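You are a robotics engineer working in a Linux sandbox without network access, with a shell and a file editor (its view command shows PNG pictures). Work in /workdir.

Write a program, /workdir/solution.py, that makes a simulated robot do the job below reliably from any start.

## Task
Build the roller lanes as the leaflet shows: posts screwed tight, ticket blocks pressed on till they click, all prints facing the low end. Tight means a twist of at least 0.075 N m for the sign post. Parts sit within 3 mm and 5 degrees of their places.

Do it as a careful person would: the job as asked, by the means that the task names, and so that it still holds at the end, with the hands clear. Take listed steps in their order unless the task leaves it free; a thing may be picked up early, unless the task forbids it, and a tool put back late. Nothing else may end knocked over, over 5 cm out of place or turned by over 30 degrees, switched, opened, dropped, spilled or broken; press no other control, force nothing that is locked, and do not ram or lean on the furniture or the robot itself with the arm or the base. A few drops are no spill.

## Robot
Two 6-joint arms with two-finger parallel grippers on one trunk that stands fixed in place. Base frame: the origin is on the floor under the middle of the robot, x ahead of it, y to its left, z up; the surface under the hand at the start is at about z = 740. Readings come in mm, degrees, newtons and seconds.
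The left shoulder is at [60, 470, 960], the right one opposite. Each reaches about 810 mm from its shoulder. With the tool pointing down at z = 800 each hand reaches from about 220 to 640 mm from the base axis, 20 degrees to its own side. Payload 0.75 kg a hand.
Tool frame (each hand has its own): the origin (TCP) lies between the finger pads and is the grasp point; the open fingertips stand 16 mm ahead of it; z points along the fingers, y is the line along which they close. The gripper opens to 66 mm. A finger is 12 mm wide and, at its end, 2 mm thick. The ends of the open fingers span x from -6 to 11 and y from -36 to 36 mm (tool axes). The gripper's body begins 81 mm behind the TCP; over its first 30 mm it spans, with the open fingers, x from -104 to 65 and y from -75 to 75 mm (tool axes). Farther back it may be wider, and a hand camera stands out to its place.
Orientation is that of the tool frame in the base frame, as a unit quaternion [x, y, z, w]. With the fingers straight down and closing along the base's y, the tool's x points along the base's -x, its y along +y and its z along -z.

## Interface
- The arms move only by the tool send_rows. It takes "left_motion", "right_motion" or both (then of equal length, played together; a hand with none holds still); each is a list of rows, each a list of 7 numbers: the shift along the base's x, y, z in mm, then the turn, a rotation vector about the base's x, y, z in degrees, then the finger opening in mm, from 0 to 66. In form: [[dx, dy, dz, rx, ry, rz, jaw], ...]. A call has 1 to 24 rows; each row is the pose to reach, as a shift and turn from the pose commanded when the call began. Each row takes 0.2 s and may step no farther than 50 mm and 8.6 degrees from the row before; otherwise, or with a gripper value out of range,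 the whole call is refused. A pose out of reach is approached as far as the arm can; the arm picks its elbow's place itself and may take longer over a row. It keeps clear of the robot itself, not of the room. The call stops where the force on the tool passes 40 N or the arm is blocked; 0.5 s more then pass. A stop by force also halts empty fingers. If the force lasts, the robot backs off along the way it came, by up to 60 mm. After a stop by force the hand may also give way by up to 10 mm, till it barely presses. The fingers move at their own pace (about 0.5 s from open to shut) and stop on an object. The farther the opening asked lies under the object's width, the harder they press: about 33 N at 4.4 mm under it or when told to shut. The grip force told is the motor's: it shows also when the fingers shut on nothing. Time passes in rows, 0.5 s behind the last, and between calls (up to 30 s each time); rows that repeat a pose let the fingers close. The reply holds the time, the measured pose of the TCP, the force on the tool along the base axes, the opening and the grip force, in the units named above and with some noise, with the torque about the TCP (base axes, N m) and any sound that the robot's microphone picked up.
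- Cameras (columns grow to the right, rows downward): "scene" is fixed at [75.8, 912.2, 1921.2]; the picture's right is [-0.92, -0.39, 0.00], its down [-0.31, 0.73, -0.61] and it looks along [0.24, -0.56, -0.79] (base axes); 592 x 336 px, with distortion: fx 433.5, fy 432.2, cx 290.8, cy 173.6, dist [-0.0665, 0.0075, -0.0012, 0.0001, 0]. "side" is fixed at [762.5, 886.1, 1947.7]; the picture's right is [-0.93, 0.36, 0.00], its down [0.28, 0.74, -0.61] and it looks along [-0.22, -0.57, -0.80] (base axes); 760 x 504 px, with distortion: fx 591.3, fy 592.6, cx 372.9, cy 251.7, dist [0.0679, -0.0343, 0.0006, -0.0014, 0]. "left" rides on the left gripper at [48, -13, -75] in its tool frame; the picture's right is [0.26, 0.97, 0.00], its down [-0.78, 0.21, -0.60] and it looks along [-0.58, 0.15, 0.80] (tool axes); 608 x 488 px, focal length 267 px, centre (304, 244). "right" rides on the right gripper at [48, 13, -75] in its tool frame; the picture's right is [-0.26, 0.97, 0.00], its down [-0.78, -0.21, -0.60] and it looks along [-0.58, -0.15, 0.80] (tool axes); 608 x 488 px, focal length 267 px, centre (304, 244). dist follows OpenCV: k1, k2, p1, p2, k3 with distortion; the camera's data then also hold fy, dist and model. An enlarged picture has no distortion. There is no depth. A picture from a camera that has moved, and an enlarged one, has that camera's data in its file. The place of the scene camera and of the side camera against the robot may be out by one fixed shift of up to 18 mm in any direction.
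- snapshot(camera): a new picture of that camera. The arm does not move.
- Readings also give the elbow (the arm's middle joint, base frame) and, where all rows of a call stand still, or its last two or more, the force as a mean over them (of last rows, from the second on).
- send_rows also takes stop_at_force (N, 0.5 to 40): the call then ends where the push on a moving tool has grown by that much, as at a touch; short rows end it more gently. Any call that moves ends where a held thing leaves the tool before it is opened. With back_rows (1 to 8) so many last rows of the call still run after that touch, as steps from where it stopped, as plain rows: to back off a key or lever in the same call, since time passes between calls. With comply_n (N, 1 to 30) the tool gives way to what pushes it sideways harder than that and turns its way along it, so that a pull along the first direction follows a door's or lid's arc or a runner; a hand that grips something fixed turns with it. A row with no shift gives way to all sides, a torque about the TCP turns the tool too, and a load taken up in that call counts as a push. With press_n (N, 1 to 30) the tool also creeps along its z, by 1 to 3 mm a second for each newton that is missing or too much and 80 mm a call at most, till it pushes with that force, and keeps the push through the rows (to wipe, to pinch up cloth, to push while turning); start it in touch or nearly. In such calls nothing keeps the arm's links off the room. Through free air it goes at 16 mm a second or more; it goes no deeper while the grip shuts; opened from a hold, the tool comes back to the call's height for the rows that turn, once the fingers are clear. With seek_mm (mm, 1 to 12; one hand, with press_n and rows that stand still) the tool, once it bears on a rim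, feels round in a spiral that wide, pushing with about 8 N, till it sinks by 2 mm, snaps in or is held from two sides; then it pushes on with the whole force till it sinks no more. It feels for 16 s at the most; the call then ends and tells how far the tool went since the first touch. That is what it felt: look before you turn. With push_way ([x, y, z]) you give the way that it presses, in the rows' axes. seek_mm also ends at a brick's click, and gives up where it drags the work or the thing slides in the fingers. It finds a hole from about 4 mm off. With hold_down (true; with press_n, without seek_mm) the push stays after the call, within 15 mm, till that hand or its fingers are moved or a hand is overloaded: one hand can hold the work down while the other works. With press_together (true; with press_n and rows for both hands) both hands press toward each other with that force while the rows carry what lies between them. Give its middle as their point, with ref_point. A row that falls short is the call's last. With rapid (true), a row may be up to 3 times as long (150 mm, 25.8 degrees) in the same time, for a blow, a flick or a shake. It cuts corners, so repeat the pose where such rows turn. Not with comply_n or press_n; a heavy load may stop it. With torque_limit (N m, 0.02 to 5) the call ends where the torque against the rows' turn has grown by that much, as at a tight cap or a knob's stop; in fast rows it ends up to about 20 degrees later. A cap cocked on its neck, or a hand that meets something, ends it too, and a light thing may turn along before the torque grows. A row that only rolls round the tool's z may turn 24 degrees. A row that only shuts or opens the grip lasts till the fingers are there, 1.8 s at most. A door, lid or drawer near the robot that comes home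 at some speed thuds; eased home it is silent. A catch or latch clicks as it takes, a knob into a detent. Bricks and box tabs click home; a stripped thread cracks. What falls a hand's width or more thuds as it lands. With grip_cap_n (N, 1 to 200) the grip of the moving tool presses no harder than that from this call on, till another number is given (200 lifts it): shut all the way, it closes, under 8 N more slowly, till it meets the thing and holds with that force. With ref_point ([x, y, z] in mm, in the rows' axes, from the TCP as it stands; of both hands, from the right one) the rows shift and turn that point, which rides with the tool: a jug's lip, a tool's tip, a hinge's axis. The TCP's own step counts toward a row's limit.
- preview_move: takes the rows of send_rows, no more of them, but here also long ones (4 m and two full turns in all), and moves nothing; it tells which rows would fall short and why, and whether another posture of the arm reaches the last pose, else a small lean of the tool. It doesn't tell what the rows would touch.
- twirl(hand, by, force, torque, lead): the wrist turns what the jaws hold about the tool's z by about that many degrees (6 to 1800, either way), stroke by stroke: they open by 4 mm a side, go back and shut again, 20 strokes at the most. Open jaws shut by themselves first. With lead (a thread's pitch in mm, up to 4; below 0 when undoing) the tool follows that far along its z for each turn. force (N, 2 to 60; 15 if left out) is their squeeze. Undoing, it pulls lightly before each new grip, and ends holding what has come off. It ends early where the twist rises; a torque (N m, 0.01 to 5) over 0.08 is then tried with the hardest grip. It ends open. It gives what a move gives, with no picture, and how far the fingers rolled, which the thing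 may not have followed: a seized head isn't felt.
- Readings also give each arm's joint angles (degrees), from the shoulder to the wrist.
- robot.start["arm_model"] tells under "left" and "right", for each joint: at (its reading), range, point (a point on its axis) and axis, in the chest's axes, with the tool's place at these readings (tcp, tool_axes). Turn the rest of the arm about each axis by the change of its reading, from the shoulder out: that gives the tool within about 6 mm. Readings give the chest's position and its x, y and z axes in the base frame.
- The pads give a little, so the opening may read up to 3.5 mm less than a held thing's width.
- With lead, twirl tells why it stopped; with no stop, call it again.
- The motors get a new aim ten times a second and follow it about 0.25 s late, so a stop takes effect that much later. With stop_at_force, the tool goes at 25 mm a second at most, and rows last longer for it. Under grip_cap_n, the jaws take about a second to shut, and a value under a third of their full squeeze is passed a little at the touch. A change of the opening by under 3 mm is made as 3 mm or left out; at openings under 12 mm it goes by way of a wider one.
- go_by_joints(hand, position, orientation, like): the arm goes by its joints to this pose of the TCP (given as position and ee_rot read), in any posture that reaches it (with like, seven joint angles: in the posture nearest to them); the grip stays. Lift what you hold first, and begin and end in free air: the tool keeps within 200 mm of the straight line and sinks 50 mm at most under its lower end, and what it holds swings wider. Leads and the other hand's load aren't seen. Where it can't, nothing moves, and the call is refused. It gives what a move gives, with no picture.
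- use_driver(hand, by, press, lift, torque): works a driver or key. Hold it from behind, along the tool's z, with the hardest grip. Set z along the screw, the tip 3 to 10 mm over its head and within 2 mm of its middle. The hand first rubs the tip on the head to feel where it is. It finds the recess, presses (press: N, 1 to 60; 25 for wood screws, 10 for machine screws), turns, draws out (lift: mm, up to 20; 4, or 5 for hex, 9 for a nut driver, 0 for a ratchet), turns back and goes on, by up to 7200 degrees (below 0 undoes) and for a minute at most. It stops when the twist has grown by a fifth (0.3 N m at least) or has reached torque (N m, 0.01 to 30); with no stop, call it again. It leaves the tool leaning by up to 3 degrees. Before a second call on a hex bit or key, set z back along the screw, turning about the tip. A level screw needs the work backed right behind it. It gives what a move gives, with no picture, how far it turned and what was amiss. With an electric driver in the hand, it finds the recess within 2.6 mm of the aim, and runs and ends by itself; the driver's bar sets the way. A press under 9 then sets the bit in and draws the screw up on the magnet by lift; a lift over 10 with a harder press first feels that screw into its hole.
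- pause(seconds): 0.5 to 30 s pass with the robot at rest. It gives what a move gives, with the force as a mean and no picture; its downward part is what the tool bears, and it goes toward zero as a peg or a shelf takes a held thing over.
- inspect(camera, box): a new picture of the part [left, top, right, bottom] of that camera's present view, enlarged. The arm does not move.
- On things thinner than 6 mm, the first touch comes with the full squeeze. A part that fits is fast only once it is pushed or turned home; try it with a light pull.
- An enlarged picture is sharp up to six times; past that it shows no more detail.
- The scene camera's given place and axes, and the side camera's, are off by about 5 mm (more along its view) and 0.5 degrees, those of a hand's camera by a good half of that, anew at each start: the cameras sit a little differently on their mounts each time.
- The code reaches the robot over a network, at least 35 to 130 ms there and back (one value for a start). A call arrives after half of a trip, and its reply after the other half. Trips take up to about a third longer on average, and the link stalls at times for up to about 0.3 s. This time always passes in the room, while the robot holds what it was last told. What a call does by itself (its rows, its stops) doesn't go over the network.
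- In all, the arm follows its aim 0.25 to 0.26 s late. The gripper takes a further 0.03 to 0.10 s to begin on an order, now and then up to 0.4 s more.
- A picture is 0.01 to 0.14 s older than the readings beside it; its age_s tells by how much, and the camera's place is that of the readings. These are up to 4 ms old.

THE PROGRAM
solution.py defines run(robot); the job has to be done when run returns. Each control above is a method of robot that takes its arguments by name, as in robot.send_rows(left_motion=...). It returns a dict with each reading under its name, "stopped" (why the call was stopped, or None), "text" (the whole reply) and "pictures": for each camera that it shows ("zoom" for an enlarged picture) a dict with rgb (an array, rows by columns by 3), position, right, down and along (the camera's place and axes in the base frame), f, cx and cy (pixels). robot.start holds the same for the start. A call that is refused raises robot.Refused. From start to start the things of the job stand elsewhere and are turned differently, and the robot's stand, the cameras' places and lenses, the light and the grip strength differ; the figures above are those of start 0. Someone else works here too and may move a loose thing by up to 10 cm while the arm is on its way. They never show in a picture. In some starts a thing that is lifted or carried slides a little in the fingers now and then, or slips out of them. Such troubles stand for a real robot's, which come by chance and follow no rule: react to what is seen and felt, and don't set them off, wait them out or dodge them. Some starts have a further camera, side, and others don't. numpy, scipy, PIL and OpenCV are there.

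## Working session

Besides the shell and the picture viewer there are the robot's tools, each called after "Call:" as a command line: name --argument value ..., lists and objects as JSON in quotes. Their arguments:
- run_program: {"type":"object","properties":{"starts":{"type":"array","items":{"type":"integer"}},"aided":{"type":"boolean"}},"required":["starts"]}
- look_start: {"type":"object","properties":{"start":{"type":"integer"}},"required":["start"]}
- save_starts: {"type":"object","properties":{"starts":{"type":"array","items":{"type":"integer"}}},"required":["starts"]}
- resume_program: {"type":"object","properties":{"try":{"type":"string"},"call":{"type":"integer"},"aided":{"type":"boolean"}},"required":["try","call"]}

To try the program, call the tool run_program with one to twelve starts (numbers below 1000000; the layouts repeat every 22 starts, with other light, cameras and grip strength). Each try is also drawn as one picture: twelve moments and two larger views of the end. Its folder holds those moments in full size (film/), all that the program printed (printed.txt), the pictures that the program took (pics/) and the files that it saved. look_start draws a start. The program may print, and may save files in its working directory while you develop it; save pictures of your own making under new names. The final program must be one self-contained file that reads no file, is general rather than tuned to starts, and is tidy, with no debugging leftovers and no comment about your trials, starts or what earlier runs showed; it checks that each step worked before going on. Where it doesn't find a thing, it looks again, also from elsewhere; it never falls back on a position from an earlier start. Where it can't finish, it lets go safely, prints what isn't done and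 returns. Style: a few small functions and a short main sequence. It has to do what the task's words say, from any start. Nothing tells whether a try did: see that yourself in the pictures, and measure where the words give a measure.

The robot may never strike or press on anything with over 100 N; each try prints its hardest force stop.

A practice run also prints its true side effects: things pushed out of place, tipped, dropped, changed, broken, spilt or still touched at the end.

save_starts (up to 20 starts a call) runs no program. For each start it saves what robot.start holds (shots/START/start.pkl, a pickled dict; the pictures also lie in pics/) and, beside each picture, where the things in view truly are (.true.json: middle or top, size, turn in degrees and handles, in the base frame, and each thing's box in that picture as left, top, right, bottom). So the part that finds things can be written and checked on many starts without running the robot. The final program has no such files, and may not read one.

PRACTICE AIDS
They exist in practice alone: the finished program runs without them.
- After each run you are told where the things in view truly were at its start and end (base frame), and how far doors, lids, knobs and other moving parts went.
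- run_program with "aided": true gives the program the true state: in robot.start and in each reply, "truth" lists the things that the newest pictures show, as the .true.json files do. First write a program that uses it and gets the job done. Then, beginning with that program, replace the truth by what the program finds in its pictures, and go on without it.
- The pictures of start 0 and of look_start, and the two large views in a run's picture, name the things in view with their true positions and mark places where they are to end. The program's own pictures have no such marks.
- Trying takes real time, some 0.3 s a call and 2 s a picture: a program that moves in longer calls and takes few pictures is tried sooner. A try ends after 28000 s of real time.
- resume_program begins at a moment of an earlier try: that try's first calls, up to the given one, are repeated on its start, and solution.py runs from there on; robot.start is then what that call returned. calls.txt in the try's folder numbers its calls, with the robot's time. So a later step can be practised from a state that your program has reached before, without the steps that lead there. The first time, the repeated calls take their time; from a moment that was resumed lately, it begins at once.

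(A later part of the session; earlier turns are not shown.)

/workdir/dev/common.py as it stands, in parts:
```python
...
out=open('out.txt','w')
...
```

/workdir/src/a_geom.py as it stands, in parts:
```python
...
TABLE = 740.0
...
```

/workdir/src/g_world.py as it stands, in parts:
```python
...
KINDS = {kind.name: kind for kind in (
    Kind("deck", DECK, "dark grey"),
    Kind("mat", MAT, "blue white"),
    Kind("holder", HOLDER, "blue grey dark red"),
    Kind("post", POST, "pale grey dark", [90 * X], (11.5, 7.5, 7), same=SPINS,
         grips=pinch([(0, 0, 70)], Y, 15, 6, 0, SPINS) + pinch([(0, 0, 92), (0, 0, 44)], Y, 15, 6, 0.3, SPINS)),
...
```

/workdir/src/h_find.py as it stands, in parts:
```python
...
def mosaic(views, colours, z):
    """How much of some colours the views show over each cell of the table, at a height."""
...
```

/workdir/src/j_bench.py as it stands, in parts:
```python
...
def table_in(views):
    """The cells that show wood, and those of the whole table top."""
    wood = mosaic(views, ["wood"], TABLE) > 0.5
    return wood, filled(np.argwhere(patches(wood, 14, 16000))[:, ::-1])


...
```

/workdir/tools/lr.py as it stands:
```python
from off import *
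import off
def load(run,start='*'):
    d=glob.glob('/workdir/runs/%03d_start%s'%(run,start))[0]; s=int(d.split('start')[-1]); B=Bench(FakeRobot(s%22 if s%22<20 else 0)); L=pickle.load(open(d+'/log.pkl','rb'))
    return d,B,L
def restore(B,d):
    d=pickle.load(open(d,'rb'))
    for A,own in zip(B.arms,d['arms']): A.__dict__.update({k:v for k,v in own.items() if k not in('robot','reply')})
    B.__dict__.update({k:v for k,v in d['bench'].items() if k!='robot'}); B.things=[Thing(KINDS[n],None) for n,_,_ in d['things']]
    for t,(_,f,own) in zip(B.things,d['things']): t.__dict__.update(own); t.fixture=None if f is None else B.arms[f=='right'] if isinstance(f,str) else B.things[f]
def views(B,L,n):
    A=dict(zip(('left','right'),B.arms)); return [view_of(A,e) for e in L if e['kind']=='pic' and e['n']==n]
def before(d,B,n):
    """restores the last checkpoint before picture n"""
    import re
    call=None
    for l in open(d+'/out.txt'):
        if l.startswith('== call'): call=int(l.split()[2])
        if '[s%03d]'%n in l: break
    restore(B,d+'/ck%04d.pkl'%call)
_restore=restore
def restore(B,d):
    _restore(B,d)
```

Call:
run_program --starts '[22,23,28,30,32,35,36,38]' --aided true

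```text
start 22: the program ran to its end; ended at 1449 s after 872 calls; force stops 0; side effects: none; picture: runs/033_start22/film.png
truly, at the start (base frame, mm): lane deck middle [496.0, 57.0, 756.0], turned 3.0 degrees; side rail middle [378.0, -150.0, 778.0], turned -82.0 degrees; side rail middle [385.0, -200.0, 778.0], turned -82.0 degrees; side rail middle [391.0, -249.0, 778.0], turned -82.0 degrees; roller middle [449.0, 362.0, 758.0], turned 100.0 degrees; roller middle [371.0, 379.0, 757.0], turned -94.0 degrees; roller middle [292.0, 271.0, 754.0], turned -159.0 degrees; roller middle [558.0, 278.0, 751.0], turned -99.0 degrees; roller middle [315.0, 132.0, 751.0], turned 27.0 degrees; roller middle [303.0, 34.0, 751.0], turned -51.0 degrees; roller middle [485.0, 506.0, 751.0], turned 159.0 degrees; roller middle [498.0, 278.0, 757.0], turned -90.0 degrees; front stop middle [318.0, -345.0, 774.0], turned -82.0 degrees; front stop middle [368.0, -338.0, 774.0], turned -82.0 degrees; header sign middle [720.0, -166.0, 765.0], turned 127.0 degrees; sign post middle [439.0, -303.0, 815.0], turned -82.0 degrees
truly, at the end (base frame, mm): lane deck middle [466.0, 60.0, 756.0], turned 2.0 degrees; side rail middle [370.0, 56.0, 784.0], turned 2.0 degrees; side rail middle [463.0, 59.0, 784.0], turned 2.0 degrees; side rail middle [566.0, 63.0, 784.0], turned 2.0 degrees; roller middle [515.0, 1.0, 782.0], turned 2.0 degrees; roller middle [518.0, 49.0, 783.0], turned -178.0 degrees; roller middle [292.0, 271.0, 754.0], turned -159.0 degrees; roller middle [558.0, 278.0, 751.0], turned -99.0 degrees; roller middle [404.0, 664.0, 751.0], turned -152.0 degrees; roller middle [424.0, 545.0, 751.0], turned 134.0 degrees; roller middle [574.0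, 514.0, 751.0], turned -158.0 degrees; roller middle [509.0, 95.0, 781.0], turned 0.0 degrees; front stop middle [318.0, -345.0, 774.0], turned -82.0 degrees; front stop middle [368.0, -339.0, 774.0], turned -82.0 degrees; header sign middle [393.0, -513.0, 765.0], turned 38.0 degrees; sign post middle [413.0, 184.0, 821.0], turned -119.0 degrees
Not done: set roller, set roller, set roller, set roller, set roller, set roller, set yellow block, set orange block, set stop, set stop, set header
GAVE UP

start 23: the program ran to its end; ended at 2196 s after 1254 calls; force stops 0; side effects: none; picture: runs/033_start23/film.png
truly, at the start (base frame, mm): lane deck middle [421.0, -153.0, 756.0], turned 91.0 degrees; side rail middle [501.0, -361.0, 778.0], turned -110.0 degrees; side rail middle [484.0, -408.0, 778.0], turned -110.0 degrees; side rail middle [467.0, -455.0, 778.0], turned -110.0 degrees; roller middle [273.0, 90.0, 751.0], turned -88.0 degrees; roller middle [587.0, 121.0, 751.0], turned -64.0 degrees; roller middle [515.0, 252.0, 757.0], turned 95.0 degrees; roller middle [378.0, -6.0, 751.0], turned -2.0 degrees; roller middle [324.0, 295.0, 754.0], turned 82.0 degrees; roller middle [388.0, 148.0, 757.0], turned -54.0 degrees; roller middle [388.0, 299.0, 754.0], turned 76.0 degrees; roller middle [498.0, 78.0, 757.0], turned -90.0 degrees; front stop middle [359.0, -506.0, 774.0], turned -110.0 degrees; front stop middle [406.0, -523.0, 774.0], turned -110.0 degrees; header sign middle [655.0, -511.0, 765.0], turned -92.0 degrees; sign post middle [485.0, -525.0, 815.0], turned -110.0 degrees
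truly, at the end (base frame, mm): lane deck middle [421.0, -153.0, 756.0], turned 91.0 degrees; side rail middle [419.0, -56.0, 784.0], turned 91.0 degrees; side rail middle [420.0, -153.0, 783.0], turned 91.0 degrees; side rail middle [423.0, -249.0, 784.0], turned 91.0 degrees; roller middle [425.0, -84.0, 772.0], turned -164.0 degrees; roller middle [383.0, -107.0, 791.0], turned -89.0 degrees; roller middle [338.0, -203.0, 795.0], turned -88.0 degrees; roller middle [482.0, -200.0, 780.0], turned 92.0 degrees; roller middle [434.0, -201.0, 785.0], turned -88.0 degrees; roller middle [480.0, -101.0, 780.0], turned -89.0 degrees; roller middle [432.0, -105.0, 791.0], turned 91.0 degrees; roller middle [386.0, -202.0, 790.0], turned 92.0 degrees; front stop middle [359.0, -506.0, 774.0], turned -110.0 degrees; front stop middle [406.0, -523.0, 774.0], turned -110.0 degrees; header sign middle [514.0, -753.0, 765.0], turned -138.0 degrees; sign post middle [294.0, -108.0, 821.0], turned -59.0 degrees
Not done: set roller, set yellow block, set orange block, set stop, set stop, set header
GAVE UP

start 28: the program ran to its end; ended at 2682 s after 1578 calls; force stops 0; side effects: none; picture: runs/033_start28/film.png
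truly, at the start (base frame, mm): lane deck middle [460.0, -11.0, 756.0], turned -85.0 degrees; side rail middle [473.0, -235.0, 778.0], turned -83.0 degrees; side rail middle [479.0, -285.0, 778.0], turned -83.0 degrees; side rail middle [486.0, -335.0, 778.0], turned -83.0 degrees; roller middle [324.0, 462.0, 751.0], turned 58.0 degrees; roller middle [444.0, 352.0, 757.0], turned -90.0 degrees; roller middle [496.0, 352.0, 757.0], turned -90.0 degrees; roller middle [630.0, 189.0, 751.0], turned 101.0 degrees; roller middle [331.0, 202.0, 751.0], turned 34.0 degrees; roller middle [319.0, 315.0, 751.0], turned 132.0 degrees; roller middle [496.0, 228.0, 757.0], turned -90.0 degrees; roller middle [620.0, 288.0, 751.0], turned -143.0 degrees; front stop middle [412.0, -430.0, 774.0], turned -83.0 degrees; front stop middle [462.0, -423.0, 774.0], turned -83.0 degrees; header sign middle [707.0, -177.0, 765.0], turned 123.0 degrees; sign post middle [533.0, -389.0, 815.0], turned -83.0 degrees
truly, at the end (base frame, mm): lane deck middle [458.0, -16.0, 756.0], turned -86.0 degrees; side rail middle [451.0, 80.0, 784.0], turned -86.0 degrees; side rail middle [458.0, -16.0, 783.0], turned -86.0 degrees; side rail middle [465.0, -112.0, 783.0], turned -86.0 degrees; roller middle [443.0, 30.0, 785.0], turned 94.0 degrees; roller middle [490.0, 34.0, 790.0], turned 94.0 degrees; roller middle [450.0, -65.0, 785.0], turned 94.0 degrees; roller middle [395.0, 27.0, 780.0], turned 94.0 degrees; roller middle [497.0, -62.0, 790.0], turned 94.0 degrees; roller middle [539.0, 37.0, 795.0], turned -86.0 degrees; roller middle [546.0, -59.0, 795.0], turned -86.0 degrees; roller middle [402.0, -70.0, 780.0], turned 94.0 degrees; front stop middle [368.0, -69.0, 797.0],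 turned 94.0 degrees; front stop middle [474.0, 517.0, 744.0], turned 136.0 degrees; header sign middle [608.0, -581.0, 765.0], turned 167.0 degrees; sign post middle [580.0, 41.0, 821.0], turned 6.0 degrees
Not done: set stop, set header
GAVE UP

start 30: the program ran to its end; ended at 1121 s after 640 calls; force stops 0; side effects: none; picture: runs/033_start30/film.png
truly, at the start (base frame, mm): lane deck middle [490.0, -27.0, 756.0], turned -88.0 degrees; side rail middle [449.0, -223.0, 778.0], turned -84.0 degrees; side rail middle [454.0, -273.0, 778.0], turned -84.0 degrees; side rail middle [459.0, -322.0, 778.0], turned -84.0 degrees; roller middle [314.0, 381.0, 751.0], turned -80.0 degrees; roller middle [481.0, 335.0, 757.0], turned -94.0 degrees; roller middle [533.0, 332.0, 757.0], turned -94.0 degrees; roller middle [585.0, 329.0, 757.0], turned -94.0 degrees; roller middle [519.0, 477.0, 751.0], turned 18.0 degrees; roller middle [420.0, 161.0, 757.0], turned -86.0 degrees; roller middle [525.0, 208.0, 757.0], turned -94.0 degrees; roller middle [577.0, 205.0, 757.0], turned -94.0 degrees; front stop middle [382.0, -415.0, 774.0], turned -84.0 degrees; front stop middle [432.0, -410.0, 774.0], turned -84.0 degrees; header sign middle [710.0, -265.0, 765.0], turned -22.0 degrees; sign post middle [504.0, -378.0, 815.0], turned -84.0 degrees
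truly, at the end (base frame, mm): lane deck middle [409.0, -64.0, 756.0], turned -87.0 degrees; side rail middle [449.0, -223.0, 778.0], turned -84.0 degrees; side rail middle [454.0, -272.0, 778.0], turned -84.0 degrees; side rail middle [459.0, -322.0, 778.0], turned -85.0 degrees; roller middle [314.0, 381.0, 751.0], turned -80.0 degrees; roller middle [481.0, 335.0, 757.0], turned -94.0 degrees; roller middle [533.0, 332.0, 757.0], turned -94.0 degrees; roller middle [585.0, 329.0, 757.0], turned -94.0 degrees; roller middle [474.0, 507.0, 751.0], turned -27.0 degrees; roller middle [420.0, 161.0, 757.0], turned -86.0 degrees; roller middle [525.0, 208.0, 757.0], turned -94.0 degrees; roller middle [577.0, 205.0, 757.0], turned -94.0 degrees; front stop middle [382.0, -415.0, 774.0], turned -84.0 degrees; front stop middle [432.0, -410.0, 774.0], turned -84.0 degrees; header sign middle [573.0, -573.0, 765.0], turned -67.0 degrees; sign post middle [537.0, -106.0, 821.0], turned -103.0 degrees
Not done: set post, set rail, set rail, set rail, set roller, set roller, set roller, set roller, set roller, set roller, set roller, set roller, set yellow block, set orange block, set stop, set stop, set header
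GAVE UP

start 32: the program ran to its end; ended at 1283 s after 725 calls; force stops 0; side effects: none; picture: runs/033_start32/film.png
truly, at the start (base frame, mm): lane deck middle [531.0, 40.0, 756.0], turned -86.0 degrees; side rail middle [440.0, -174.0, 778.0], turned -85.0 degrees; side rail middle [444.0, -224.0, 778.0], turned -85.0 degrees; side rail middle [448.0, -274.0, 778.0], turned -85.0 degrees; roller middle [324.0, 463.0, 751.0], turned 62.0 degrees; roller middle [411.0, 196.0, 751.0], turned -1.0 degrees; roller middle [496.0, 402.0, 757.0], turned -90.0 degrees; roller middle [400.0, 481.0, 755.0], turned -103.0 degrees; roller middle [581.0, 532.0, 751.0], turned -20.0 degrees; roller middle [323.0, 19.0, 751.0], turned -80.0 degrees; roller middle [624.0, 370.0, 751.0], turned 175.0 degrees; roller middle [548.0, 278.0, 757.0], turned -90.0 degrees; front stop middle [370.0, -366.0, 774.0], turned -85.0 degrees; front stop middle [420.0, -362.0, 774.0], turned -85.0 degrees; header sign middle [655.0, -403.0, 765.0], turned 90.0 degrees; sign post middle [493.0, -331.0, 815.0], turned -85.0 degrees
truly, at the end (base frame, mm): lane deck middle [447.0, 76.0, 756.0], turned -89.0 degrees; side rail middle [447.0, 76.0, 784.0], turned -89.0 degrees; side rail middle [462.0, -15.0, 841.0], turned -87.0 degrees; side rail middle [449.0, -20.0, 784.0], turned -89.0 degrees; roller middle [324.0, 463.0, 751.0], turned 62.0 degrees; roller middle [462.0, 611.0, 751.0], turned -1.0 degrees; roller middle [496.0, 402.0, 757.0], turned -90.0 degrees; roller middle [400.0, 481.0, 755.0], turned -103.0 degrees; roller middle [581.0, 532.0, 751.0], turned -20.0 degrees; roller middle [361.0, 670.0, 751.0], turned 10.0 degrees; roller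 middle [624.0, 370.0, 751.0], turned 175.0 degrees; roller middle [548.0, 278.0, 757.0], turned -90.0 degrees; front stop middle [370.0, -366.0, 774.0], turned -85.0 degrees; front stop middle [420.0, -362.0, 774.0], turned -85.0 degrees; header sign middle [655.0, -403.0, 765.0], turned 90.0 degrees; sign post middle [572.0, 127.0, 821.0], turned 97.0 degrees
Not done: set rail, set roller, set roller, set roller, set roller, set roller, set roller, set roller, set roller, set yellow block, set orange block, set stop, set stop, set header
GAVE UP

start 35: the program ran to its end; ended at 185 s after 146 calls; force stops 0; side effects: none; picture: runs/033_start35/film.png
truly, at the start (base frame, mm): lane deck middle [423.0, -63.0, 756.0], turned -98.0 degrees; side rail middle [430.0, -260.0, 778.0], turned -94.0 degrees; side rail middle [427.0, -310.0, 778.0], turned -94.0 degrees; side rail middle [424.0, -360.0, 778.0], turned -94.0 degrees; roller middle [331.0, 391.0, 754.0], turned 119.0 degrees; roller middle [421.0, 185.0, 757.0], turned 93.0 degrees; roller middle [539.0, 151.0, 751.0], turned -102.0 degrees; roller middle [498.0, 302.0, 757.0], turned -90.0 degrees; roller middle [364.0, 142.0, 757.0], turned -88.0 degrees; roller middle [477.0, 436.0, 751.0], turned 6.0 degrees; roller middle [616.0, 132.0, 751.0], turned 54.0 degrees; roller middle [465.0, 134.0, 757.0], turned -92.0 degrees; front stop middle [334.0, -439.0, 774.0], turned -94.0 degrees; front stop middle [384.0, -442.0, 774.0], turned -94.0 degrees; header sign middle [680.0, -157.0, 765.0], turned -121.0 degrees; sign post middle [460.0, -422.0, 815.0], turned -94.0 degrees
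truly, at the end (base frame, mm): lane deck middle [423.0, -63.0, 756.0], turned -98.0 degrees; side rail middle [430.0, -260.0, 778.0], turned -94.0 degrees; side rail middle [427.0, -310.0, 778.0], turned -94.0 degrees; side rail middle [424.0, -360.0, 778.0], turned -94.0 degrees; roller middle [331.0, 391.0, 754.0], turned 119.0 degrees; roller middle [421.0, 185.0, 757.0], turned 93.0 degrees; roller middle [539.0, 151.0, 751.0], turned -102.0 degrees; roller middle [498.0, 302.0, 757.0], turned -90.0 degrees; roller middle [364.0, 142.0, 757.0], turned -88.0 degrees; roller middle [477.0, 436.0, 751.0], turned 6.0 degrees; roller middle [616.0, 132.0, 751.0], turned 54.0 degrees; roller middle [465.0, 134.0, 757.0], turned -92.0 degrees; front stop middle [334.0, -439.0, 774.0], turned -94.0 degrees; front stop middle [384.0, -442.0, 774.0], turned -94.0 degrees; header sign middle [680.0, -157.0, 765.0], turned -121.0 degrees; sign post middle [460.0, -422.0, 815.0], turned -94.0 degrees
Not done: set post, set post, set rail, set rail, set rail, set roller, set roller, set roller, set roller, set roller, set roller, set roller, set roller, set yellow block, set orange block, set stop, set stop, set header
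GAVE UP

start 36: the program ran to its end; ended at 2104 s after 1207 calls; force stops 0; side effects: none; picture: runs/033_start36/film.png
truly, at the start (base frame, mm): lane deck middle [466.0, 0.0, 756.0], turned -96.0 degrees; side rail middle [392.0, -221.0, 778.0], turned -63.0 degrees; side rail middle [415.0, -266.0, 778.0], turned -63.0 degrees; side rail middle [438.0, -310.0, 778.0], turned -63.0 degrees; roller middle [328.0, 395.0, 757.0], turned -94.0 degrees; roller middle [399.0, 336.0, 757.0], turned -89.0 degrees; roller middle [277.0, 187.0, 751.0], turned -120.0 degrees; roller middle [536.0, 284.0, 756.0], turned 22.0 degrees; roller middle [642.0, 371.0, 751.0], turned 9.0 degrees; roller middle [401.0, 212.0, 757.0], turned -89.0 degrees; roller middle [453.0, 213.0, 757.0], turned -89.0 degrees; roller middle [505.0, 214.0, 757.0], turned -89.0 degrees; front stop middle [401.0, -425.0, 774.0], turned -63.0 degrees; front stop middle [445.0, -402.0, 774.0], turned -63.0 degrees; header sign middle [685.0, -115.0, 765.0], turned -110.0 degrees; sign post middle [501.0, -346.0, 815.0], turned -63.0 degrees
truly, at the end (base frame, mm): lane deck middle [471.0, -5.0, 756.0], turned -100.0 degrees; side rail middle [472.0, -5.0, 783.0], turned -100.0 degrees; side rail middle [454.0, -100.0, 784.0], turned -100.0 degrees; side rail middle [489.0, 89.0, 784.0], turned -100.0 degrees; roller middle [422.0, 53.0, 780.0], turned 80.0 degrees; roller middle [498.0, -59.0, 790.0], turned 79.0 degrees; roller middle [545.0, -67.0, 795.0], turned -101.0 degrees; roller middle [404.0, -42.0, 780.0], turned 79.0 degrees; roller middle [451.0, -51.0, 785.0], turned -101.0 degrees; roller middle [469.0, 45.0, 785.0], turned 80.0 degrees; roller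 middle [516.0, 35.0, 790.0], turned -100.0 degrees; roller middle [563.0, 26.0, 795.0], turned -100.0 degrees; front stop middle [400.0, -425.0, 774.0], turned -63.0 degrees; front stop middle [445.0, -402.0, 774.0], turned -63.0 degrees; header sign middle [523.0, -569.0, 765.0], turned -110.0 degrees; sign post middle [587.0, -75.0, 821.0], turned 35.0 degrees
Not done: set yellow block, set orange block, set stop, set stop, set header
GAVE UP

start 38: the program ran to its end; ended at 1946 s after 1197 calls; force stops 0; side effects: lanes ticket on the floor; picture: runs/033_start38/film.png
truly, at the start (base frame, mm): lane deck middle [530.0, -18.0, 756.0], turned -83.0 degrees; side rail middle [437.0, -191.0, 778.0], turned -92.0 degrees; side rail middle [435.0, -241.0, 778.0], turned -92.0 degrees; side rail middle [434.0, -291.0, 778.0], turned -92.0 degrees; roller middle [322.0, 393.0, 751.0], turned 89.0 degrees; roller middle [324.0, 204.0, 751.0], turned 175.0 degrees; roller middle [711.0, 307.0, 751.0], turned 150.0 degrees; roller middle [548.0, 352.0, 757.0], turned -90.0 degrees; roller middle [319.0, 59.0, 751.0], turned 99.0 degrees; roller middle [342.0, 266.0, 754.0], turned 25.0 degrees; roller middle [496.0, 228.0, 757.0], turned -90.0 degrees; roller middle [681.0, 163.0, 751.0], turned -166.0 degrees; front stop middle [346.0, -373.0, 774.0], turned -92.0 degrees; front stop middle [396.0, -374.0, 774.0], turned -92.0 degrees; header sign middle [717.0, -335.0, 765.0], turned 145.0 degrees; sign post middle [472.0, -352.0, 815.0], turned -92.0 degrees
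truly, at the end (base frame, mm): lane deck middle [436.0, 17.0, 756.0], turned -85.0 degrees; side rail middle [428.0, 112.0, 784.0], turned -85.0 degrees; side rail middle [436.0, 17.0, 783.0], turned -85.0 degrees; side rail middle [444.0, -79.0, 784.0], turned -85.0 degrees; roller middle [477.0, -29.0, 790.0], turned -85.0 degrees; roller middle [468.0, 67.0, 790.0], turned -85.0 degrees; roller middle [373.0, 58.0, 780.0], turned 95.0 degrees; roller middle [517.0, 70.0, 795.0], turned 95.0 degrees; roller middle [381.0, -38.0, 780.0], turned -85.0 degrees; roller middle [428.0, -33.0, 785.0], turned 95.0 degrees; roller middle [524.0, -24.0, 795.0], turned -85.0 degrees; roller middle [420.0, 64.0, 785.0], turned -85.0 degrees; front stop middle [346.0, -373.0, 774.0], turned -92.0 degrees; front stop middle [396.0, -374.0, 774.0], turned -92.0 degrees; header sign middle [717.0, -335.0, 765.0], turned 145.0 degrees; sign post middle [558.0, 76.0, 821.0], turned -10.0 degrees
Not done: set yellow block, set orange block, set stop, set stop, set header
GAVE UP
```

```bash
cd /workdir/runs && for s in 35 22 30 32; do echo "=== $s"; grep -n "TROUBLE\|DROP\|stray\|hunt\|CENSUS\|Error" 033_start$s/out.txt | cut -c1-330; done
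```

```text
=== 35
8:TROUBLE the holder is not to be seen [('look_over', 1979), ('take_stock', 1328), ('find_fixture', 1346)]
11:  CENSUS 16 [('side rail', [430.0, -260.0, 778.0], 'deck', [197.0, 36.0, 17.0], -94.0, 0, 860), ('side rail', [427.0, -310.0, 778.0], 'deck', [247.0, 40.0, 17.0], -94.0, 0, 875), ('side rail', [424.0, -360.0, 778.0], 'deck', [297.0, 44.0, 17.0], -94.0, 0, 893), ('front stop', [334.0, -439.0, 774.0], 'deck', [387.0, -35.0, 13.
15:TROUBLE the holder is not to be seen [('look_over', 1979), ('take_stock', 1328), ('find_fixture', 1346)]
18:  CENSUS 16 [('side rail', [430.0, -260.0, 778.0], 'deck', [198.0, 38.0, 17.0], -94.0, 0, 860), ('side rail', [427.0, -310.0, 778.0], 'deck', [248.0, 41.0, 17.0], -94.0, 0, 875), ('side rail', [424.0, -360.0, 778.0], 'deck', [298.0, 45.0, 17.0], -94.0, 0, 893), ('front stop', [334.0, -439.0, 774.0], 'deck', [388.0, -33.0, 13.
22:TROUBLE the holder is not to be seen [('look_over', 1979), ('take_stock', 1328), ('find_fixture', 1346)]
25:  CENSUS 16 [('side rail', [430.0, -260.0, 778.0], 'deck', [197.0, 36.0, 17.0], -94.0, 0, 860), ('side rail', [427.0, -310.0, 778.0], 'deck', [247.0, 40.0, 17.0], -94.0, 0, 875), ('side rail', [424.0, -360.0, 778.0], 'deck', [297.0, 44.0, 17.0], -94.0, 0, 893), ('front stop', [334.0, -439.0, 774.0], 'deck', [387.0, -35.0, 13.
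=== 22
12:  CENSUS 16 [('header sign', [720.0, -166.0, 765.0], 'deck', [209.0, -241.0, 4.0], 127.0, 0, 12)]
22:DROP roller [458.44 610.05 786.21] deck [ -7.29 548.46  25.21]
23:TROUBLE dropped for practice [('build', 1992), ('make_room', 1937), ('move_aside', 1652), ('lay_down', 1614), ('go', 1243), ('travel', 1174), ('swing', 2140)]
26:  CENSUS 16 [('roller', [463.0, 602.0, 751.0], 'deck', [-3.0, 540.0, -10.0], 40.0, 0, 35), ('header sign', [720.0, -166.0, 765.0], 'deck', [209.0, -241.0, 4.0], 127.0, 0, 12)]
34:  CENSUS 16 [('header sign', [720.0, -166.0, 765.0], 'deck', [210.0, -241.0, 4.0], 127.0, 0, 12)]
92:  CENSUS 16 []
310:DROP roller [497.91 100.96 915.32] deck [ 33.74  34.37 154.32]
311:TROUBLE dropped for practice [('build', 1999), ('install', 1709), ('insert', 1565), ('go', 1243), ('travel', 1174), ('swing', 2140)]
314:  CENSUS 16 [('roller', [504.0, 96.0, 791.0], 'deck', [40.0, 29.0, 30.0], -1.0, 60, 43)]
322:  CENSUS 16 [('roller', [504.0, 96.0, 791.0], 'deck', [39.0, 29.0, 30.0], -1.0, 60, 42)]
325:  CENSUS 16 [('roller', [504.0, 96.0, 791.0], 'deck', [39.0, 29.0, 30.0], -1.0, 60, 42)]
330:TROUBLE the roller is not where it was [('build', 1999), ('install', 1707), ('pick', 2131), ('pick', 1502), ('sight_part', 1419)]
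333:  CENSUS 16 [('roller', [574.0, 514.0, 751.0], 'deck', [130.0, 443.0, -10.0], -158.0, 74, 94), ('roller', [504.0, 96.0, 791.0], 'deck', [39.0, 29.0, 30.0], -1.0, 60, 42)]
341:  CENSUS 16 [('roller', [504.0, 96.0, 791.0], 'deck', [39.0, 29.0, 30.0], -1.0, 60, 43)]
344:  CENSUS 16 [('roller', [504.0, 96.0, 791.0], 'deck', [39.0, 29.0, 30.0], -1.0, 60, 43)]
422:TROUBLE the roller doesn't go in [('build', 1999), ('install', 1711)]
425:  CENSUS 16 [('roller', [509.0, 95.0, 781.0], 'deck', [44.0, 28.0, 20.0], 0.0, 47, 40)]
=== 30
12:  CENSUS 16 [('side rail', [449.0, -223.0, 778.0], 'deck', [197.0, -54.0, 17.0], -84.0, 0, 10), ('side rail', [454.0, -273.0, 778.0], 'deck', [247.0, -50.0, 17.0], -84.0, 0, 10), ('side rail', [459.0, -322.0, 778.0], 'deck', [296.0, -47.0, 17.0], -84.0, 0, 9)]
50:  CENSUS 16 [('side rail', [449.0, -223.0, 778.0], 'deck', [162.0, 25.0, 17.0], -84.0, 0, 10), ('side rail', [454.0, -273.0, 778.0], 'deck', [212.0, 27.0, 17.0], -84.0, 0, 10), ('side rail', [459.0, -322.0, 778.0], 'deck', [262.0, 30.0, 17.0], -84.0, 0, 9)]
59:DROP post [ 565.94 -295.05  895.59] deck [240.32 138.03 134.59]
60:TROUBLE dropped for practice [('build', 1999), ('install', 1709), ('insert', 1565), ('go', 1243), ('travel', 1174), ('swing', 2140)]
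63:  CENSUS 16 [('side rail', [449.0, -223.0, 778.0], 'deck', [162.0, 25.0, 17.0], -84.0, 0, 10), ('side rail', [454.0, -272.0, 778.0], 'deck', [211.0, 27.0, 17.0], -84.0, 0, 10), ('side rail', [459.0, -322.0, 778.0], 'deck', [262.0, 30.0, 17.0], -85.0, 0, 10)]
72:  CENSUS 16 [('side rail', [449.0, -223.0, 778.0], 'deck', [163.0, 24.0, 17.0], -84.0, 0, 10), ('side rail', [454.0, -272.0, 778.0], 'deck', [212.0, 26.0, 17.0], -84.0, 0, 9), ('side rail', [459.0, -322.0, 778.0], 'deck', [262.0, 29.0, 17.0], -85.0, 0, 9), ('header sign', [710.0, -265.0, 765.0], 'deck', [220.0, 282.0, 4.0], -
102:  CENSUS 16 [('side rail', [449.0, -223.0, 778.0], 'deck', [163.0, 24.0, 17.0], -84.0, 0, 10), ('side rail', [454.0, -272.0, 778.0], 'deck', [212.0, 26.0, 17.0], -84.0, 0, 9), ('side rail', [459.0, -322.0, 778.0], 'deck', [262.0, 29.0, 17.0], -85.0, 0, 9), ('header sign', [710.0, -265.0, 765.0], 'deck', [220.0, 282.0, 4.0], 
162:TROUBLE the fingers missed the post [('build', 1999), ('install', 1707), ('pick', 2131), ('pick', 1507), ('close_on', 1489)]
165:  CENSUS 16 [('side rail', [449.0, -223.0, 778.0], 'deck', [163.0, 25.0, 17.0], -84.0, 0, 9), ('side rail', [454.0, -272.0, 778.0], 'deck', [212.0, 28.0, 17.0], -84.0, 0, 9), ('header sign', [710.0, -265.0, 765.0], 'deck', [218.0, 284.0, 4.0], -22.0, 0, 10)]
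174:  CENSUS 16 [('side rail', [449.0, -223.0, 778.0], 'deck', [163.0, 25.0, 17.0], -84.0, 0, 10), ('side rail', [454.0, -272.0, 778.0], 'deck', [212.0, 27.0, 17.0], -84.0, 0, 9), ('side rail', [459.0, -322.0, 778.0], 'deck', [262.0, 29.0, 17.0], -85.0, 0, 9), ('roller', [525.0, 208.0, 757.0], 'deck', [-264.0, 123.0, -4.0], -94.
204:  CENSUS 16 [('side rail', [449.0, -223.0, 778.0], 'deck', [163.0, 25.0, 17.0], -84.0, 0, 10), ('side rail', [454.0, -272.0, 778.0], 'deck', [212.0, 27.0, 17.0], -84.0, 0, 9), ('side rail', [459.0, -322.0, 778.0], 'deck', [262.0, 29.0, 17.0], -85.0, 0, 9), ('roller', [525.0, 208.0, 757.0], 'deck', [-264.0, 123.0, -4.0], -94.
234:TROUBLE the post is out of reach [('build', 1999), ('install', 1706)]
237:  CENSUS 16 [('side rail', [449.0, -223.0, 778.0], 'deck', [163.0, 25.0, 17.0], -84.0, 0, 10), ('side rail', [454.0, -272.0, 778.0], 'deck', [212.0, 27.0, 17.0], -84.0, 0, 9), ('side rail', [459.0, -322.0, 778.0], 'deck', [262.0, 29.0, 17.0], -85.0, 0, 9), ('roller', [525.0, 208.0, 757.0], 'deck', [-264.0, 123.0, -4.0], -94.
246:  CENSUS 16 [('side rail', [449.0, -223.0, 778.0], 'deck', [163.0, 25.0, 17.0], -84.0, 0, 9), ('side rail', [454.0, -272.0, 778.0], 'deck', [212.0, 28.0, 17.0], -84.0, 0, 9), ('side rail', [459.0, -322.0, 778.0], 'deck', [262.0, 30.0, 17.0], -85.0, 0, 9), ('header sign', [710.0, -265.0, 765.0], 'deck', [218.0, 284.0, 4.0], -
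275:  CENSUS 16 [('side rail', [449.0, -223.0, 778.0], 'deck', [163.0, 25.0, 17.0], -84.0, 0, 9), ('side rail', [454.0, -272.0, 778.0], 'deck', [212.0, 28.0, 17.0], -84.0, 0, 9), ('side rail', [459.0, -322.0, 778.0], 'deck', [262.0, 30.0, 17.0], -85.0, 0, 9)]
304:TROUBLE the post is out of reach [('build', 1999), ('install', 1706)]
307:  CENSUS 16 [('side rail', [449.0, -223.0, 778.0], 'deck', [163.0, 25.0, 17.0], -84.0, 0, 9), ('side rail', [454.0, -272.0, 778.0], 'deck', [212.0, 28.0, 17.0], -84.0, 0, 9), ('side rail', [459.0, -322.0, 778.0], 'deck', [262.0, 30.0, 17.0], -85.0, 0, 9), ('header sign', [573.0, -573.0, 765.0], 'deck', [519.0, 130.0, 4.0], -
=== 32
12:  CENSUS 16 [('side rail', [440.0, -174.0, 778.0], 'deck', [208.0, -98.0, 17.0], -85.0, 0, 9), ('side rail', [444.0, -224.0, 778.0], 'deck', [258.0, -97.0, 17.0], -85.0, 0, 10), ('side rail', [448.0, -274.0, 778.0], 'deck', [308.0, -96.0, 17.0], -85.0, 0, 10), ('front stop', [370.0, -366.0, 774.0], 'deck', [396.0, -179.0, 13.
95:  CENSUS 16 [('side rail', [440.0, -174.0, 778.0], 'deck', [249.0, -4.0, 17.0], -85.0, 0, 9), ('side rail', [444.0, -224.0, 778.0], 'deck', [299.0, -1.0, 17.0], -85.0, 0, 10), ('side rail', [448.0, -274.0, 778.0], 'deck', [349.0, 2.0, 17.0], -85.0, 0, 10), ('front stop', [370.0, -366.0, 774.0], 'deck', [440.0, -77.0, 13.0], -
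224:DROP rail [452.24 -15.04 948.69] deck [ 91.89   9.25 187.69]
226:TROUBLE dropped for practice [('build', 1999), ('install', 1709), ('insert', 1565), ('go', 1243), ('travel', 1174), ('swing', 2140)]
229:  CENSUS 16 [('side rail', [462.0, -15.0, 841.0], 'deck', [92.0, 19.0, 80.0], -87.0, 1, 56), ('header sign', [655.0, -403.0, 765.0], 'deck', [482.0, 209.0, 4.0], 90.0, 0, 10)]
238:  hunt rail 4.62 [442.82 -15.92 827.06]
239:  hunt rail 0.90 [501.52  -3.07 870.13]
240:  stray rail [('0.22', [431.0, -271.0, 785.0]), ('0.23', [429.0, -230.0, 789.0]), ('0.16', [442.0, 83.0, 796.0]), ('0.28', [449.0, 178.0, 790.0]), ('0.38', [455.0, -17.0, 829.0]), ('0.34', [501.0, -2.0, 867.0])] [455.39  -3.33 853.55 102.56 119.87 -32.4 ]
242:  CENSUS 16 [('side rail', [440.0, -174.0, 778.0], 'deck', [250.0, -5.0, 17.0], -85.0, 0, 9), ('side rail', [462.0, -15.0, 841.0], 'deck', [91.0, 19.0, 80.0], -87.0, 1, 56), ('front stop', [370.0, -366.0, 774.0], 'deck', [441.0, -77.0, 13.0], -85.0, 0, 9), ('front stop', [420.0, -362.0, 774.0], 'deck', [438.0, -27.0, 13.0], 
245:  CENSUS 16 [('side rail', [440.0, -174.0, 778.0], 'deck', [250.0, -5.0, 17.0], -85.0, 0, 9), ('side rail', [462.0, -15.0, 841.0], 'deck', [91.0, 19.0, 80.0], -87.0, 1, 56), ('front stop', [370.0, -366.0, 774.0], 'deck', [441.0, -77.0, 13.0], -85.0, 0, 9), ('front stop', [420.0, -362.0, 774.0], 'deck', [438.0, -27.0, 13.0], 
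269:TROUBLE a rail is missing [('build', 1999), ('install', 1698)]
272:  CENSUS 16 [('side rail', [462.0, -15.0, 841.0], 'deck', [93.0, 18.0, 80.0], -87.0, 1, 55), ('header sign', [655.0, -403.0, 765.0], 'deck', [483.0, 206.0, 4.0], 90.0, 0, 11)]
281:  hunt rail 3.63 [514.25 -21.48 815.51]
282:  hunt rail 1.80 [461.84 -18.81 842.58]
283:  stray rail [('0.19', [429.0, -275.0, 784.0]), ('0.22', [426.0, -229.0, 783.0]), ('0.25', [422.0, -165.0, 784.0]), ('0.32', [450.0, 178.0, 784.0]), ('0.33', [484.0, -26.0, 807.0]), ('0.50', [453.0, -17.0, 856.0])] [447.86 -15.72 828.52  -7.26  10.35 -87.31]
285:  CENSUS 16 [('side rail', [462.0, -15.0, 841.0], 'deck', [91.0, 19.0, 80.0], -87.0, 1, 56), ('front stop', [370.0, -366.0, 774.0], 'deck', [441.0, -77.0, 13.0], -85.0, 0, 10), ('front stop', [420.0, -362.0, 774.0], 'deck', [437.0, -27.0, 13.0], -85.0, 0, 10), ('header sign', [655.0, -403.0, 765.0], 'deck', [481.0, 208.0, 4.
288:  CENSUS 16 [('side rail', [462.0, -15.0, 841.0], 'deck', [91.0, 19.0, 80.0], -87.0, 1, 56), ('front stop', [370.0, -366.0, 774.0], 'deck', [441.0, -77.0, 13.0], -85.0, 0, 10), ('front stop', [420.0, -362.0, 774.0], 'deck', [437.0, -27.0, 13.0], -85.0, 0, 10), ('header sign', [655.0, -403.0, 765.0], 'deck', [481.0, 208.0, 4.
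290:TROUBLE a rail is missing [('build', 1999), ('install', 1698)]
293:  CENSUS 16 [('side rail', [462.0, -15.0, 841.0], 'deck', [91.0, 19.0, 80.0], -87.0, 1, 56), ('front stop', [370.0, -366.0, 774.0], 'deck', [441.0, -77.0, 13.0], -85.0, 0, 10), ('front stop', [420.0, -362.0, 774.0], 'deck', [437.0, -27.0, 13.0], -85.0, 0, 10), ('header sign', [655.0, -403.0, 765.0], 'deck', [481.0, 208.0, 4.
302:  hunt rail 3.96 [487.41 -16.56 824.05]
303:  hunt rail 1.63 [511.3  -21.94 835.8 ]
304:  stray rail [('0.21', [433.0, -274.0, 786.0]), ('0.23', [432.0, -227.0, 787.0]), ('0.28', [425.0, -163.0, 787.0]), ('0.30', [445.0, 177.0, 790.0]), ('0.42', [439.0, -33.0, 825.0]), ('0.30', [507.0, -37.0, 859.0])] [434.85 -44.79 800.56 -12.98  26.45  85.08]
306:  CENSUS 16 [('side rail', [462.0, -15.0, 841.0], 'deck', [91.0, 19.0, 80.0], -87.0, 1, 56), ('front stop', [370.0, -366.0, 774.0], 'deck', [442.0, -76.0, 13.0], -85.0, 0, 10), ('front stop', [420.0, -362.0, 774.0], 'deck', [438.0, -26.0, 13.0], -85.0, 0, 10), ('header sign', [655.0, -403.0, 765.0], 'deck', [481.0, 208.0, 4.
309:  CENSUS 16 [('side rail', [462.0, -15.0, 841.0], 'deck', [91.0, 19.0, 80.0], -87.0, 1, 56), ('front stop', [370.0, -366.0, 774.0], 'deck', [442.0, -76.0, 13.0], -85.0, 0, 10), ('front stop', [420.0, -362.0, 774.0], 'deck', [438.0, -26.0, 13.0], -85.0, 0, 10), ('header sign', [655.0, -403.0, 765.0], 'deck', [481.0, 208.0, 4.
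311:TROUBLE a rail is missing [('build', 1999), ('install', 1698)]
314:  CENSUS 16 [('side rail', [462.0, -15.0, 841.0], 'deck', [91.0, 19.0, 80.0], -87.0, 1, 56), ('front stop', [370.0, -366.0, 774.0], 'deck', [442.0, -76.0, 13.0], -85.0, 0, 10), ('front stop', [420.0, -362.0, 774.0], 'deck', [438.0, -26.0, 13.0], -85.0, 0, 10), ('header sign', [655.0, -403.0, 765.0], 'deck', [481.0, 208.0, 4.
```

```bash
cd /workdir && cat > tools/tr.sh <<'EOF'
#!/bin/bash
# condensed troubles of a run
r=$1; shift
for d in ${@:-$(ls -d /workdir/runs/${r}_start* | sed 's/.*start//')}; do echo "=== $d"; grep -n "TROUBLE\|DROP\|  stray\|Error\|DONE\|GAVE" /workdir/runs/${r}_start$d/out.txt | grep -v "dropped for practice" | sed -E "s/\('([a-z_]+)', [0-9]+\),? ?/\1 /g; s/\.0//g; s/; the commanded pose is now the measured one//; s/\(the readings are from after the stop\)//" | cut -c1-${W:-230}; done
EOF
chmod +x tools/tr.sh; tools/tr.sh 033 23 28 36 38; sed -n 1,7p runs/033_start35/out.txt | cut -c1-200
```

```text
=== 23
184:DROP roller [ 464.49 -140.68  867.84] deck [  8.77 -42.16 106.84]
332:TROUBLE the roller doesn't sit well [build install insert check_seat ]
345:  stray roller [('0.85', [434, -100, 792]), ('0.31', [396, -196, 780]), ('0.37', [390, -105, 788]), ('0.36', [339, -199, 802]), ('0.29', [331, -106, 795]), ('0.48', [432, -101, 779]), ('0.47', [426, -96, 809])] [434.28 -99.9  
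364:TROUBLE the roller lay badly [build install ]
544:TROUBLE the roller is out of reach [build install ]
613:TROUBLE the roller is out of reach [build install ]
626:  stray roller [('0.36', [335, -105, 796])] [ 334.77 -104.74  796.35   -1.15    1.43   94.15]
633:TROUBLE a roller is missing [build install ]
637:GAVE UP
=== 28
74:TROUBLE the fingers are not true on the post [build screw ]
206:DROP rail [ 462.79 -118.21  826.72] deck [957  0.37 65.72]
221:  stray rail [('0.29', [471, -342, 788]), ('0.86', [464, -119, 789]), ('0.15', [458, -20, 793]), ('0.40', [452, 80, 791]), ('0.86', [464, -119, 789])] [ 463.88 -118.9   760.98    0.58   -0.62  -85.87]
289:TROUBLE the left arm was stopped: stopped in row 4 (left hand): the held thing left the tool [build install pick pick line follow send heed ]
424:TROUBLE the roller is not where it was [build install pick pick sight_part ]
519:DROP yellow block [422.19  783 934.92] deck [-102.78  -28.8   173.92]
633:DROP stop [364.32 -78.13 872.49] deck [ 49.18 -96.11 111.49]
645:  stray stop [('0.58', [454, -431, 764]), ('0.90', [367, -80, 800]), ('0.38', [354, 14, 799]), ('0.89', [368, -70, 788]), ('0.51', [376, -91, 838])] [367.5  -81.94 770.46  -2.2   -4.21 -86.24]
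672:TROUBLE the stop lay badly [build install ]
683:  stray stop [('0.53', [450, -432, 765]), ('0.60', [360, -83, 803]), ('0.42', [352, 11, 803])] [356.38 -84.5  772.96  -7.46   4.71 -86.18]
718:TROUBLE a stop is missing [build install ]
729:  stray stop [('0.49', [573, -267, 765]), ('0.29', [505, -274, 782]), ('0.45', [358, 11, 801])] [ 573.17 -265.76  734.63    1.1    -2.59   97.87]
736:TROUBLE a stop is missing [build install ]
747:  stray stop [('0.40', [566, -260, 764]), ('0.30', [504, -271, 785]), ('0.49', [355, 13, 801])] [352.46  10.15 7719  -7.78  -1.22 -83.56]
754:TROUBLE a stop is missing [build install ]
758:GAVE UP
=== 36
24:DROP header [ 521.13 -567.5   815.66] deck [552.87 118.47  54.66]
146:DROP rail [ 384.83 -118.9   914.84] deck [123.81 -66.95 153.84]
162:  stray rail [('0.28', [413, -271, 781]), ('0.41', [482, 91, 787]), ('0.19', [466, -7, 793]), ('0.41', [449, -106, 785]), ('0.42', [350, -92, 783]), ('0.40', [401, -128, 830])] [347.5  -86.81 809.58 -78.55 1607 -19.64]
221:TROUBLE a rail is missing [build install ]
235:  stray rail [('0.24', [436, -320, 787]), ('0.18', [409, -277, 784]), ('0.21', [384, -221, 784]), ('0.30', [443, -105, 789]), ('0.85', [402, -89, 773]), ('0.25', [372, -100, 811])] [ 386.22 -111.4   7706  -89.69  -438  -969]
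278:DROP roller [562.23  21.33 843.72] deck [-47.51  84.91  82.72]
292:  stray roller [('0.90', [560, 21, 796]), ('0.37', [546, -82, 793]), ('0.44', [508, 36, 790]), ('0.33', [489, -67, 790]), ('0.36', [466, 40, 787]), ('0.34', [455, -60, 778]), ('0.32', [423, 46, 776]), ('0.31', [399, -52, 777])
474:DROP yellow block [356.88  39.79 938.28] deck [ -307 -120.43  177.28]
488:  stray yellow block [('0.44', [342, 52, 777]), ('0.85', [368, 34, 771]), ('0.77', [368, 34, 772])] [364.47  18.65 771.8   10.61 122.4  119.51]
502:TROUBLE the left arm was stopped: stopped in row 2 (left hand): the held thing left the tool [build install pick pick close_on grip send heed ]
514:  stray yellow block [('0.37', [350, 53, 777]), ('0.86', [377, 36, 771]), ('0.56', [375, 35, 776])] [375.62  19.8  771.24   6.55 126.26 121.71]
550:TROUBLE the yellow block is out of reach [build install ]
554:GAVE UP
=== 38
37:DROP roller [488.45 494.18 854.82] deck [-516.16   17.98   93.82]
485:DROP roller [421.39  62.4  877.25] deck [-48.73 -11.82 116.25]
499:  stray roller [('0.89', [421, 62, 786]), ('0.41', [391, -37, 784]), ('0.26', [379, 61, 780]), ('0.88', [421, 62, 786]), ('0.49', [479, 34, 820])] [421.24  62.35 786.12   0.48   0.1  -86.  ]
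566:DROP yellow block [2953  15.55 960.67] deck [ -11.95 -141.54  199.67]
581:  stray yellow block [('0.54', [297, 51, 777])] [298.85  51.38 760.97   7.4   -3.76 -83.1 ]
588:TROUBLE a yellow block is missing [build install ]
600:  stray yellow block [('0.57', [297, 46, 777])] [299.22  45.82 760.9    61  -4.78 -84.95]
607:TROUBLE a yellow block is missing [build install ]
611:GAVE UP
  flip 3896 4370 [0.85 0.82 0.9  0.84 0.82 0.79 0.86 0.72 0.83 0.84 0.89 0.84 0.87 0.88 0.86 0.82 0.58 0.82 0.84 0.82]
  calibrated [ 2.25  3.49  3.58  1.45  3.15  2.63  1.7   2.09  3.12  2.74  1.37  1.54  1.24  2.26  2.62  1.58 12.66  2.23  2.17  1.41]
  flip 4420 3930 [0.96 0.96 0.96 0.95 0.97 0.88 0.96 0.86 0.89 0.88 0.97 0.94 0.98 0.97 0.97 0.89 0.98 0.93 0.97 0.97]
  calibrated [2.24 3.48 3.61 1.43 3.11 2.64 1.71 2.05 3.06 2.73 1.15 1.53 1.23 2.18 2.63 1.35 1.7  2.26 2.15 1.67]
  locate deck [1.01]
  locate mat [0.77]
  locate holder []
```

```bash
cd /workdir/tools && ls ../runs/033_start35/*.pkl && cat > t61.py <<'EOF'
from lr import *
d,B,L=load(33,35); restore(B,sorted(glob.glob(d+'/tr*.pkl'))[0]); V=views(B,L,1)[2:14]
print([t.kind.name for t in B.things],[t.middle for t in B.things[:3]])
def top(m): return cv2.resize(np.uint8(255*m).T[::-1,::-1],None,fx=.8,fy=.8)
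for v in V: v.colours
print([a.wood for a in B.arms])
ms=[top(mosaic(V,c,TABLE+14)) for c in (['blue'],KINDS['holder'].colours,['wood'])]
tb=top(table_in(V)[1])
im=np.vstack([np.hstack([ms[0],ms[1]]),np.hstack([ms[2],tb])])
row=np.hstack([cv2.resize(V[i].rgb[:,:,::-1],(340,273)) for i in (4,6,7,10)])
cv2.imwrite('../tmp/m.jpg',np.vstack([cv2.cvtColor(im,8),row]))
EOF
python3 t61.py
```

```text
../runs/033_start35/log.pkl
../runs/033_start35/tr0075.pkl
../runs/033_start35/tr0108.pkl
../runs/033_start35/tr0141.pkl
['deck', 'mat', 'holder', 'rail', 'rail', 'rail', 'post', 'post', 'stop', 'stop'] [array([420.27, -59.82, 759.  ]), array([ 430.09, -409.43,  742.23]), array([110.,   0.,  -8.])]
[(0.2, -0.35, 5.07), [np.float32(0.15628695), np.float32(-0.28627682), np.float32(5.1605186)]]
```

View /workdir/tmp/m.jpg

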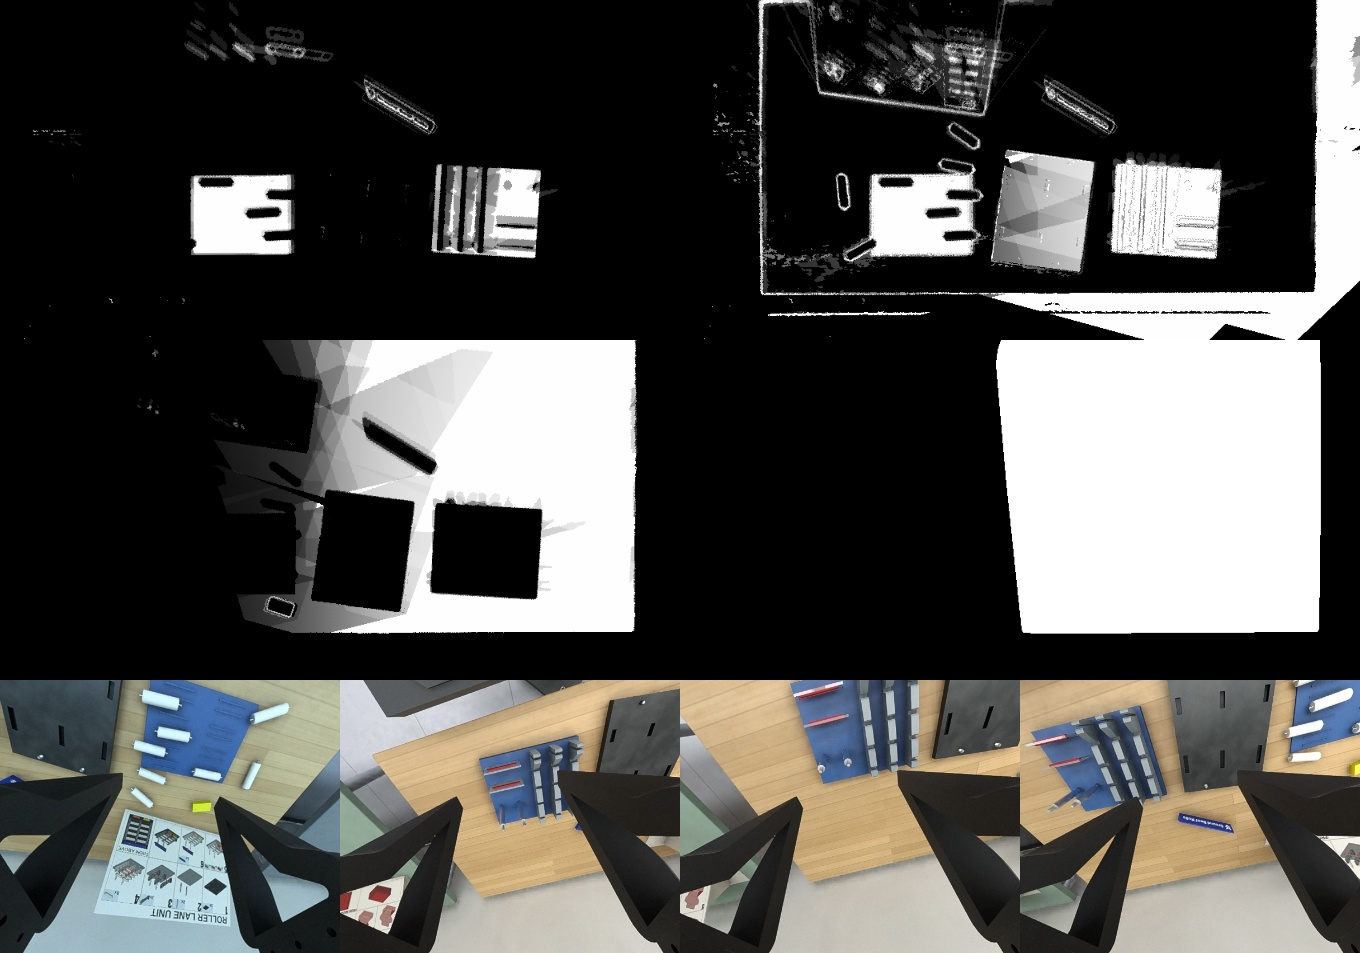

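Call:
save_starts --starts '[44,45,46,47,48,49,50,51,52,53,54,55,56,57,58,59,60,61,62,63]'

```text
shots/44: start.pkl, pics/000_scene.true.json, pics/000_right.true.json, pics/000_left.true.json, pics/000_side.true.json
shots/45: start.pkl, pics/000_scene.true.json, pics/000_right.true.json, pics/000_left.true.json, pics/000_side.true.json
shots/46: start.pkl, pics/000_scene.true.json, pics/000_right.true.json, pics/000_left.true.json, pics/000_side.true.json
shots/47: start.pkl, pics/000_scene.true.json, pics/000_right.true.json, pics/000_left.true.json, pics/000_side.true.json
shots/48: start.pkl, pics/000_scene.true.json, pics/000_right.true.json, pics/000_left.true.json, pics/000_side.true.json
shots/49: start.pkl, pics/000_scene.true.json, pics/000_right.true.json, pics/000_left.true.json, pics/000_side.true.json
shots/50: start.pkl, pics/000_scene.true.json, pics/000_right.true.json, pics/000_left.true.json, pics/000_side.true.json
shots/51: start.pkl, pics/000_scene.true.json, pics/000_right.true.json, pics/000_left.true.json, pics/000_side.true.json
shots/52: start.pkl, pics/000_scene.true.json, pics/000_right.true.json, pics/000_left.true.json, pics/000_side.true.json
shots/53: start.pkl, pics/000_scene.true.json, pics/000_right.true.json, pics/000_left.true.json, pics/000_side.true.json
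shots/54: start.pkl, pics/000_scene.true.json, pics/000_right.true.json, pics/000_left.true.json, pics/000_side.true.json
shots/55: start.pkl, pics/000_scene.true.json, pics/000_right.true.json, pics/000_left.true.json, pics/000_side.true.json
shots/56: start.pkl, pics/000_scene.true.json, pics/000_right.true.json, pics/000_left.true.json, pics/000_side.true.json
shots/57: start.pkl, pics/000_scene.true.json, pics/000_right.true.json, pics/000_left.true.json, pics/000_side.true.json
shots/58: start.pkl, pics/000_scene.true.json, pics/000_right.true.json, pics/000_left.true.json, pics/000_side.true.json
shots/59: start.pkl, pics/000_scene.true.json, pics/000_right.true.json, pics/000_left.true.json, pics/000_side.true.json
shots/60: start.pkl, pics/000_scene.true.json, pics/000_right.true.json, pics/000_left.true.json, pics/000_side.true.json
shots/61: start.pkl, pics/000_scene.true.json, pics/000_right.true.json, pics/000_left.true.json, pics/000_side.true.json
shots/62: start.pkl, pics/000_scene.true.json, pics/000_right.true.json, pics/000_left.true.json, pics/000_side.true.json
shots/63: start.pkl, pics/000_scene.true.json, pics/000_right.true.json, pics/000_left.true.json, pics/000_side.true.json
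```

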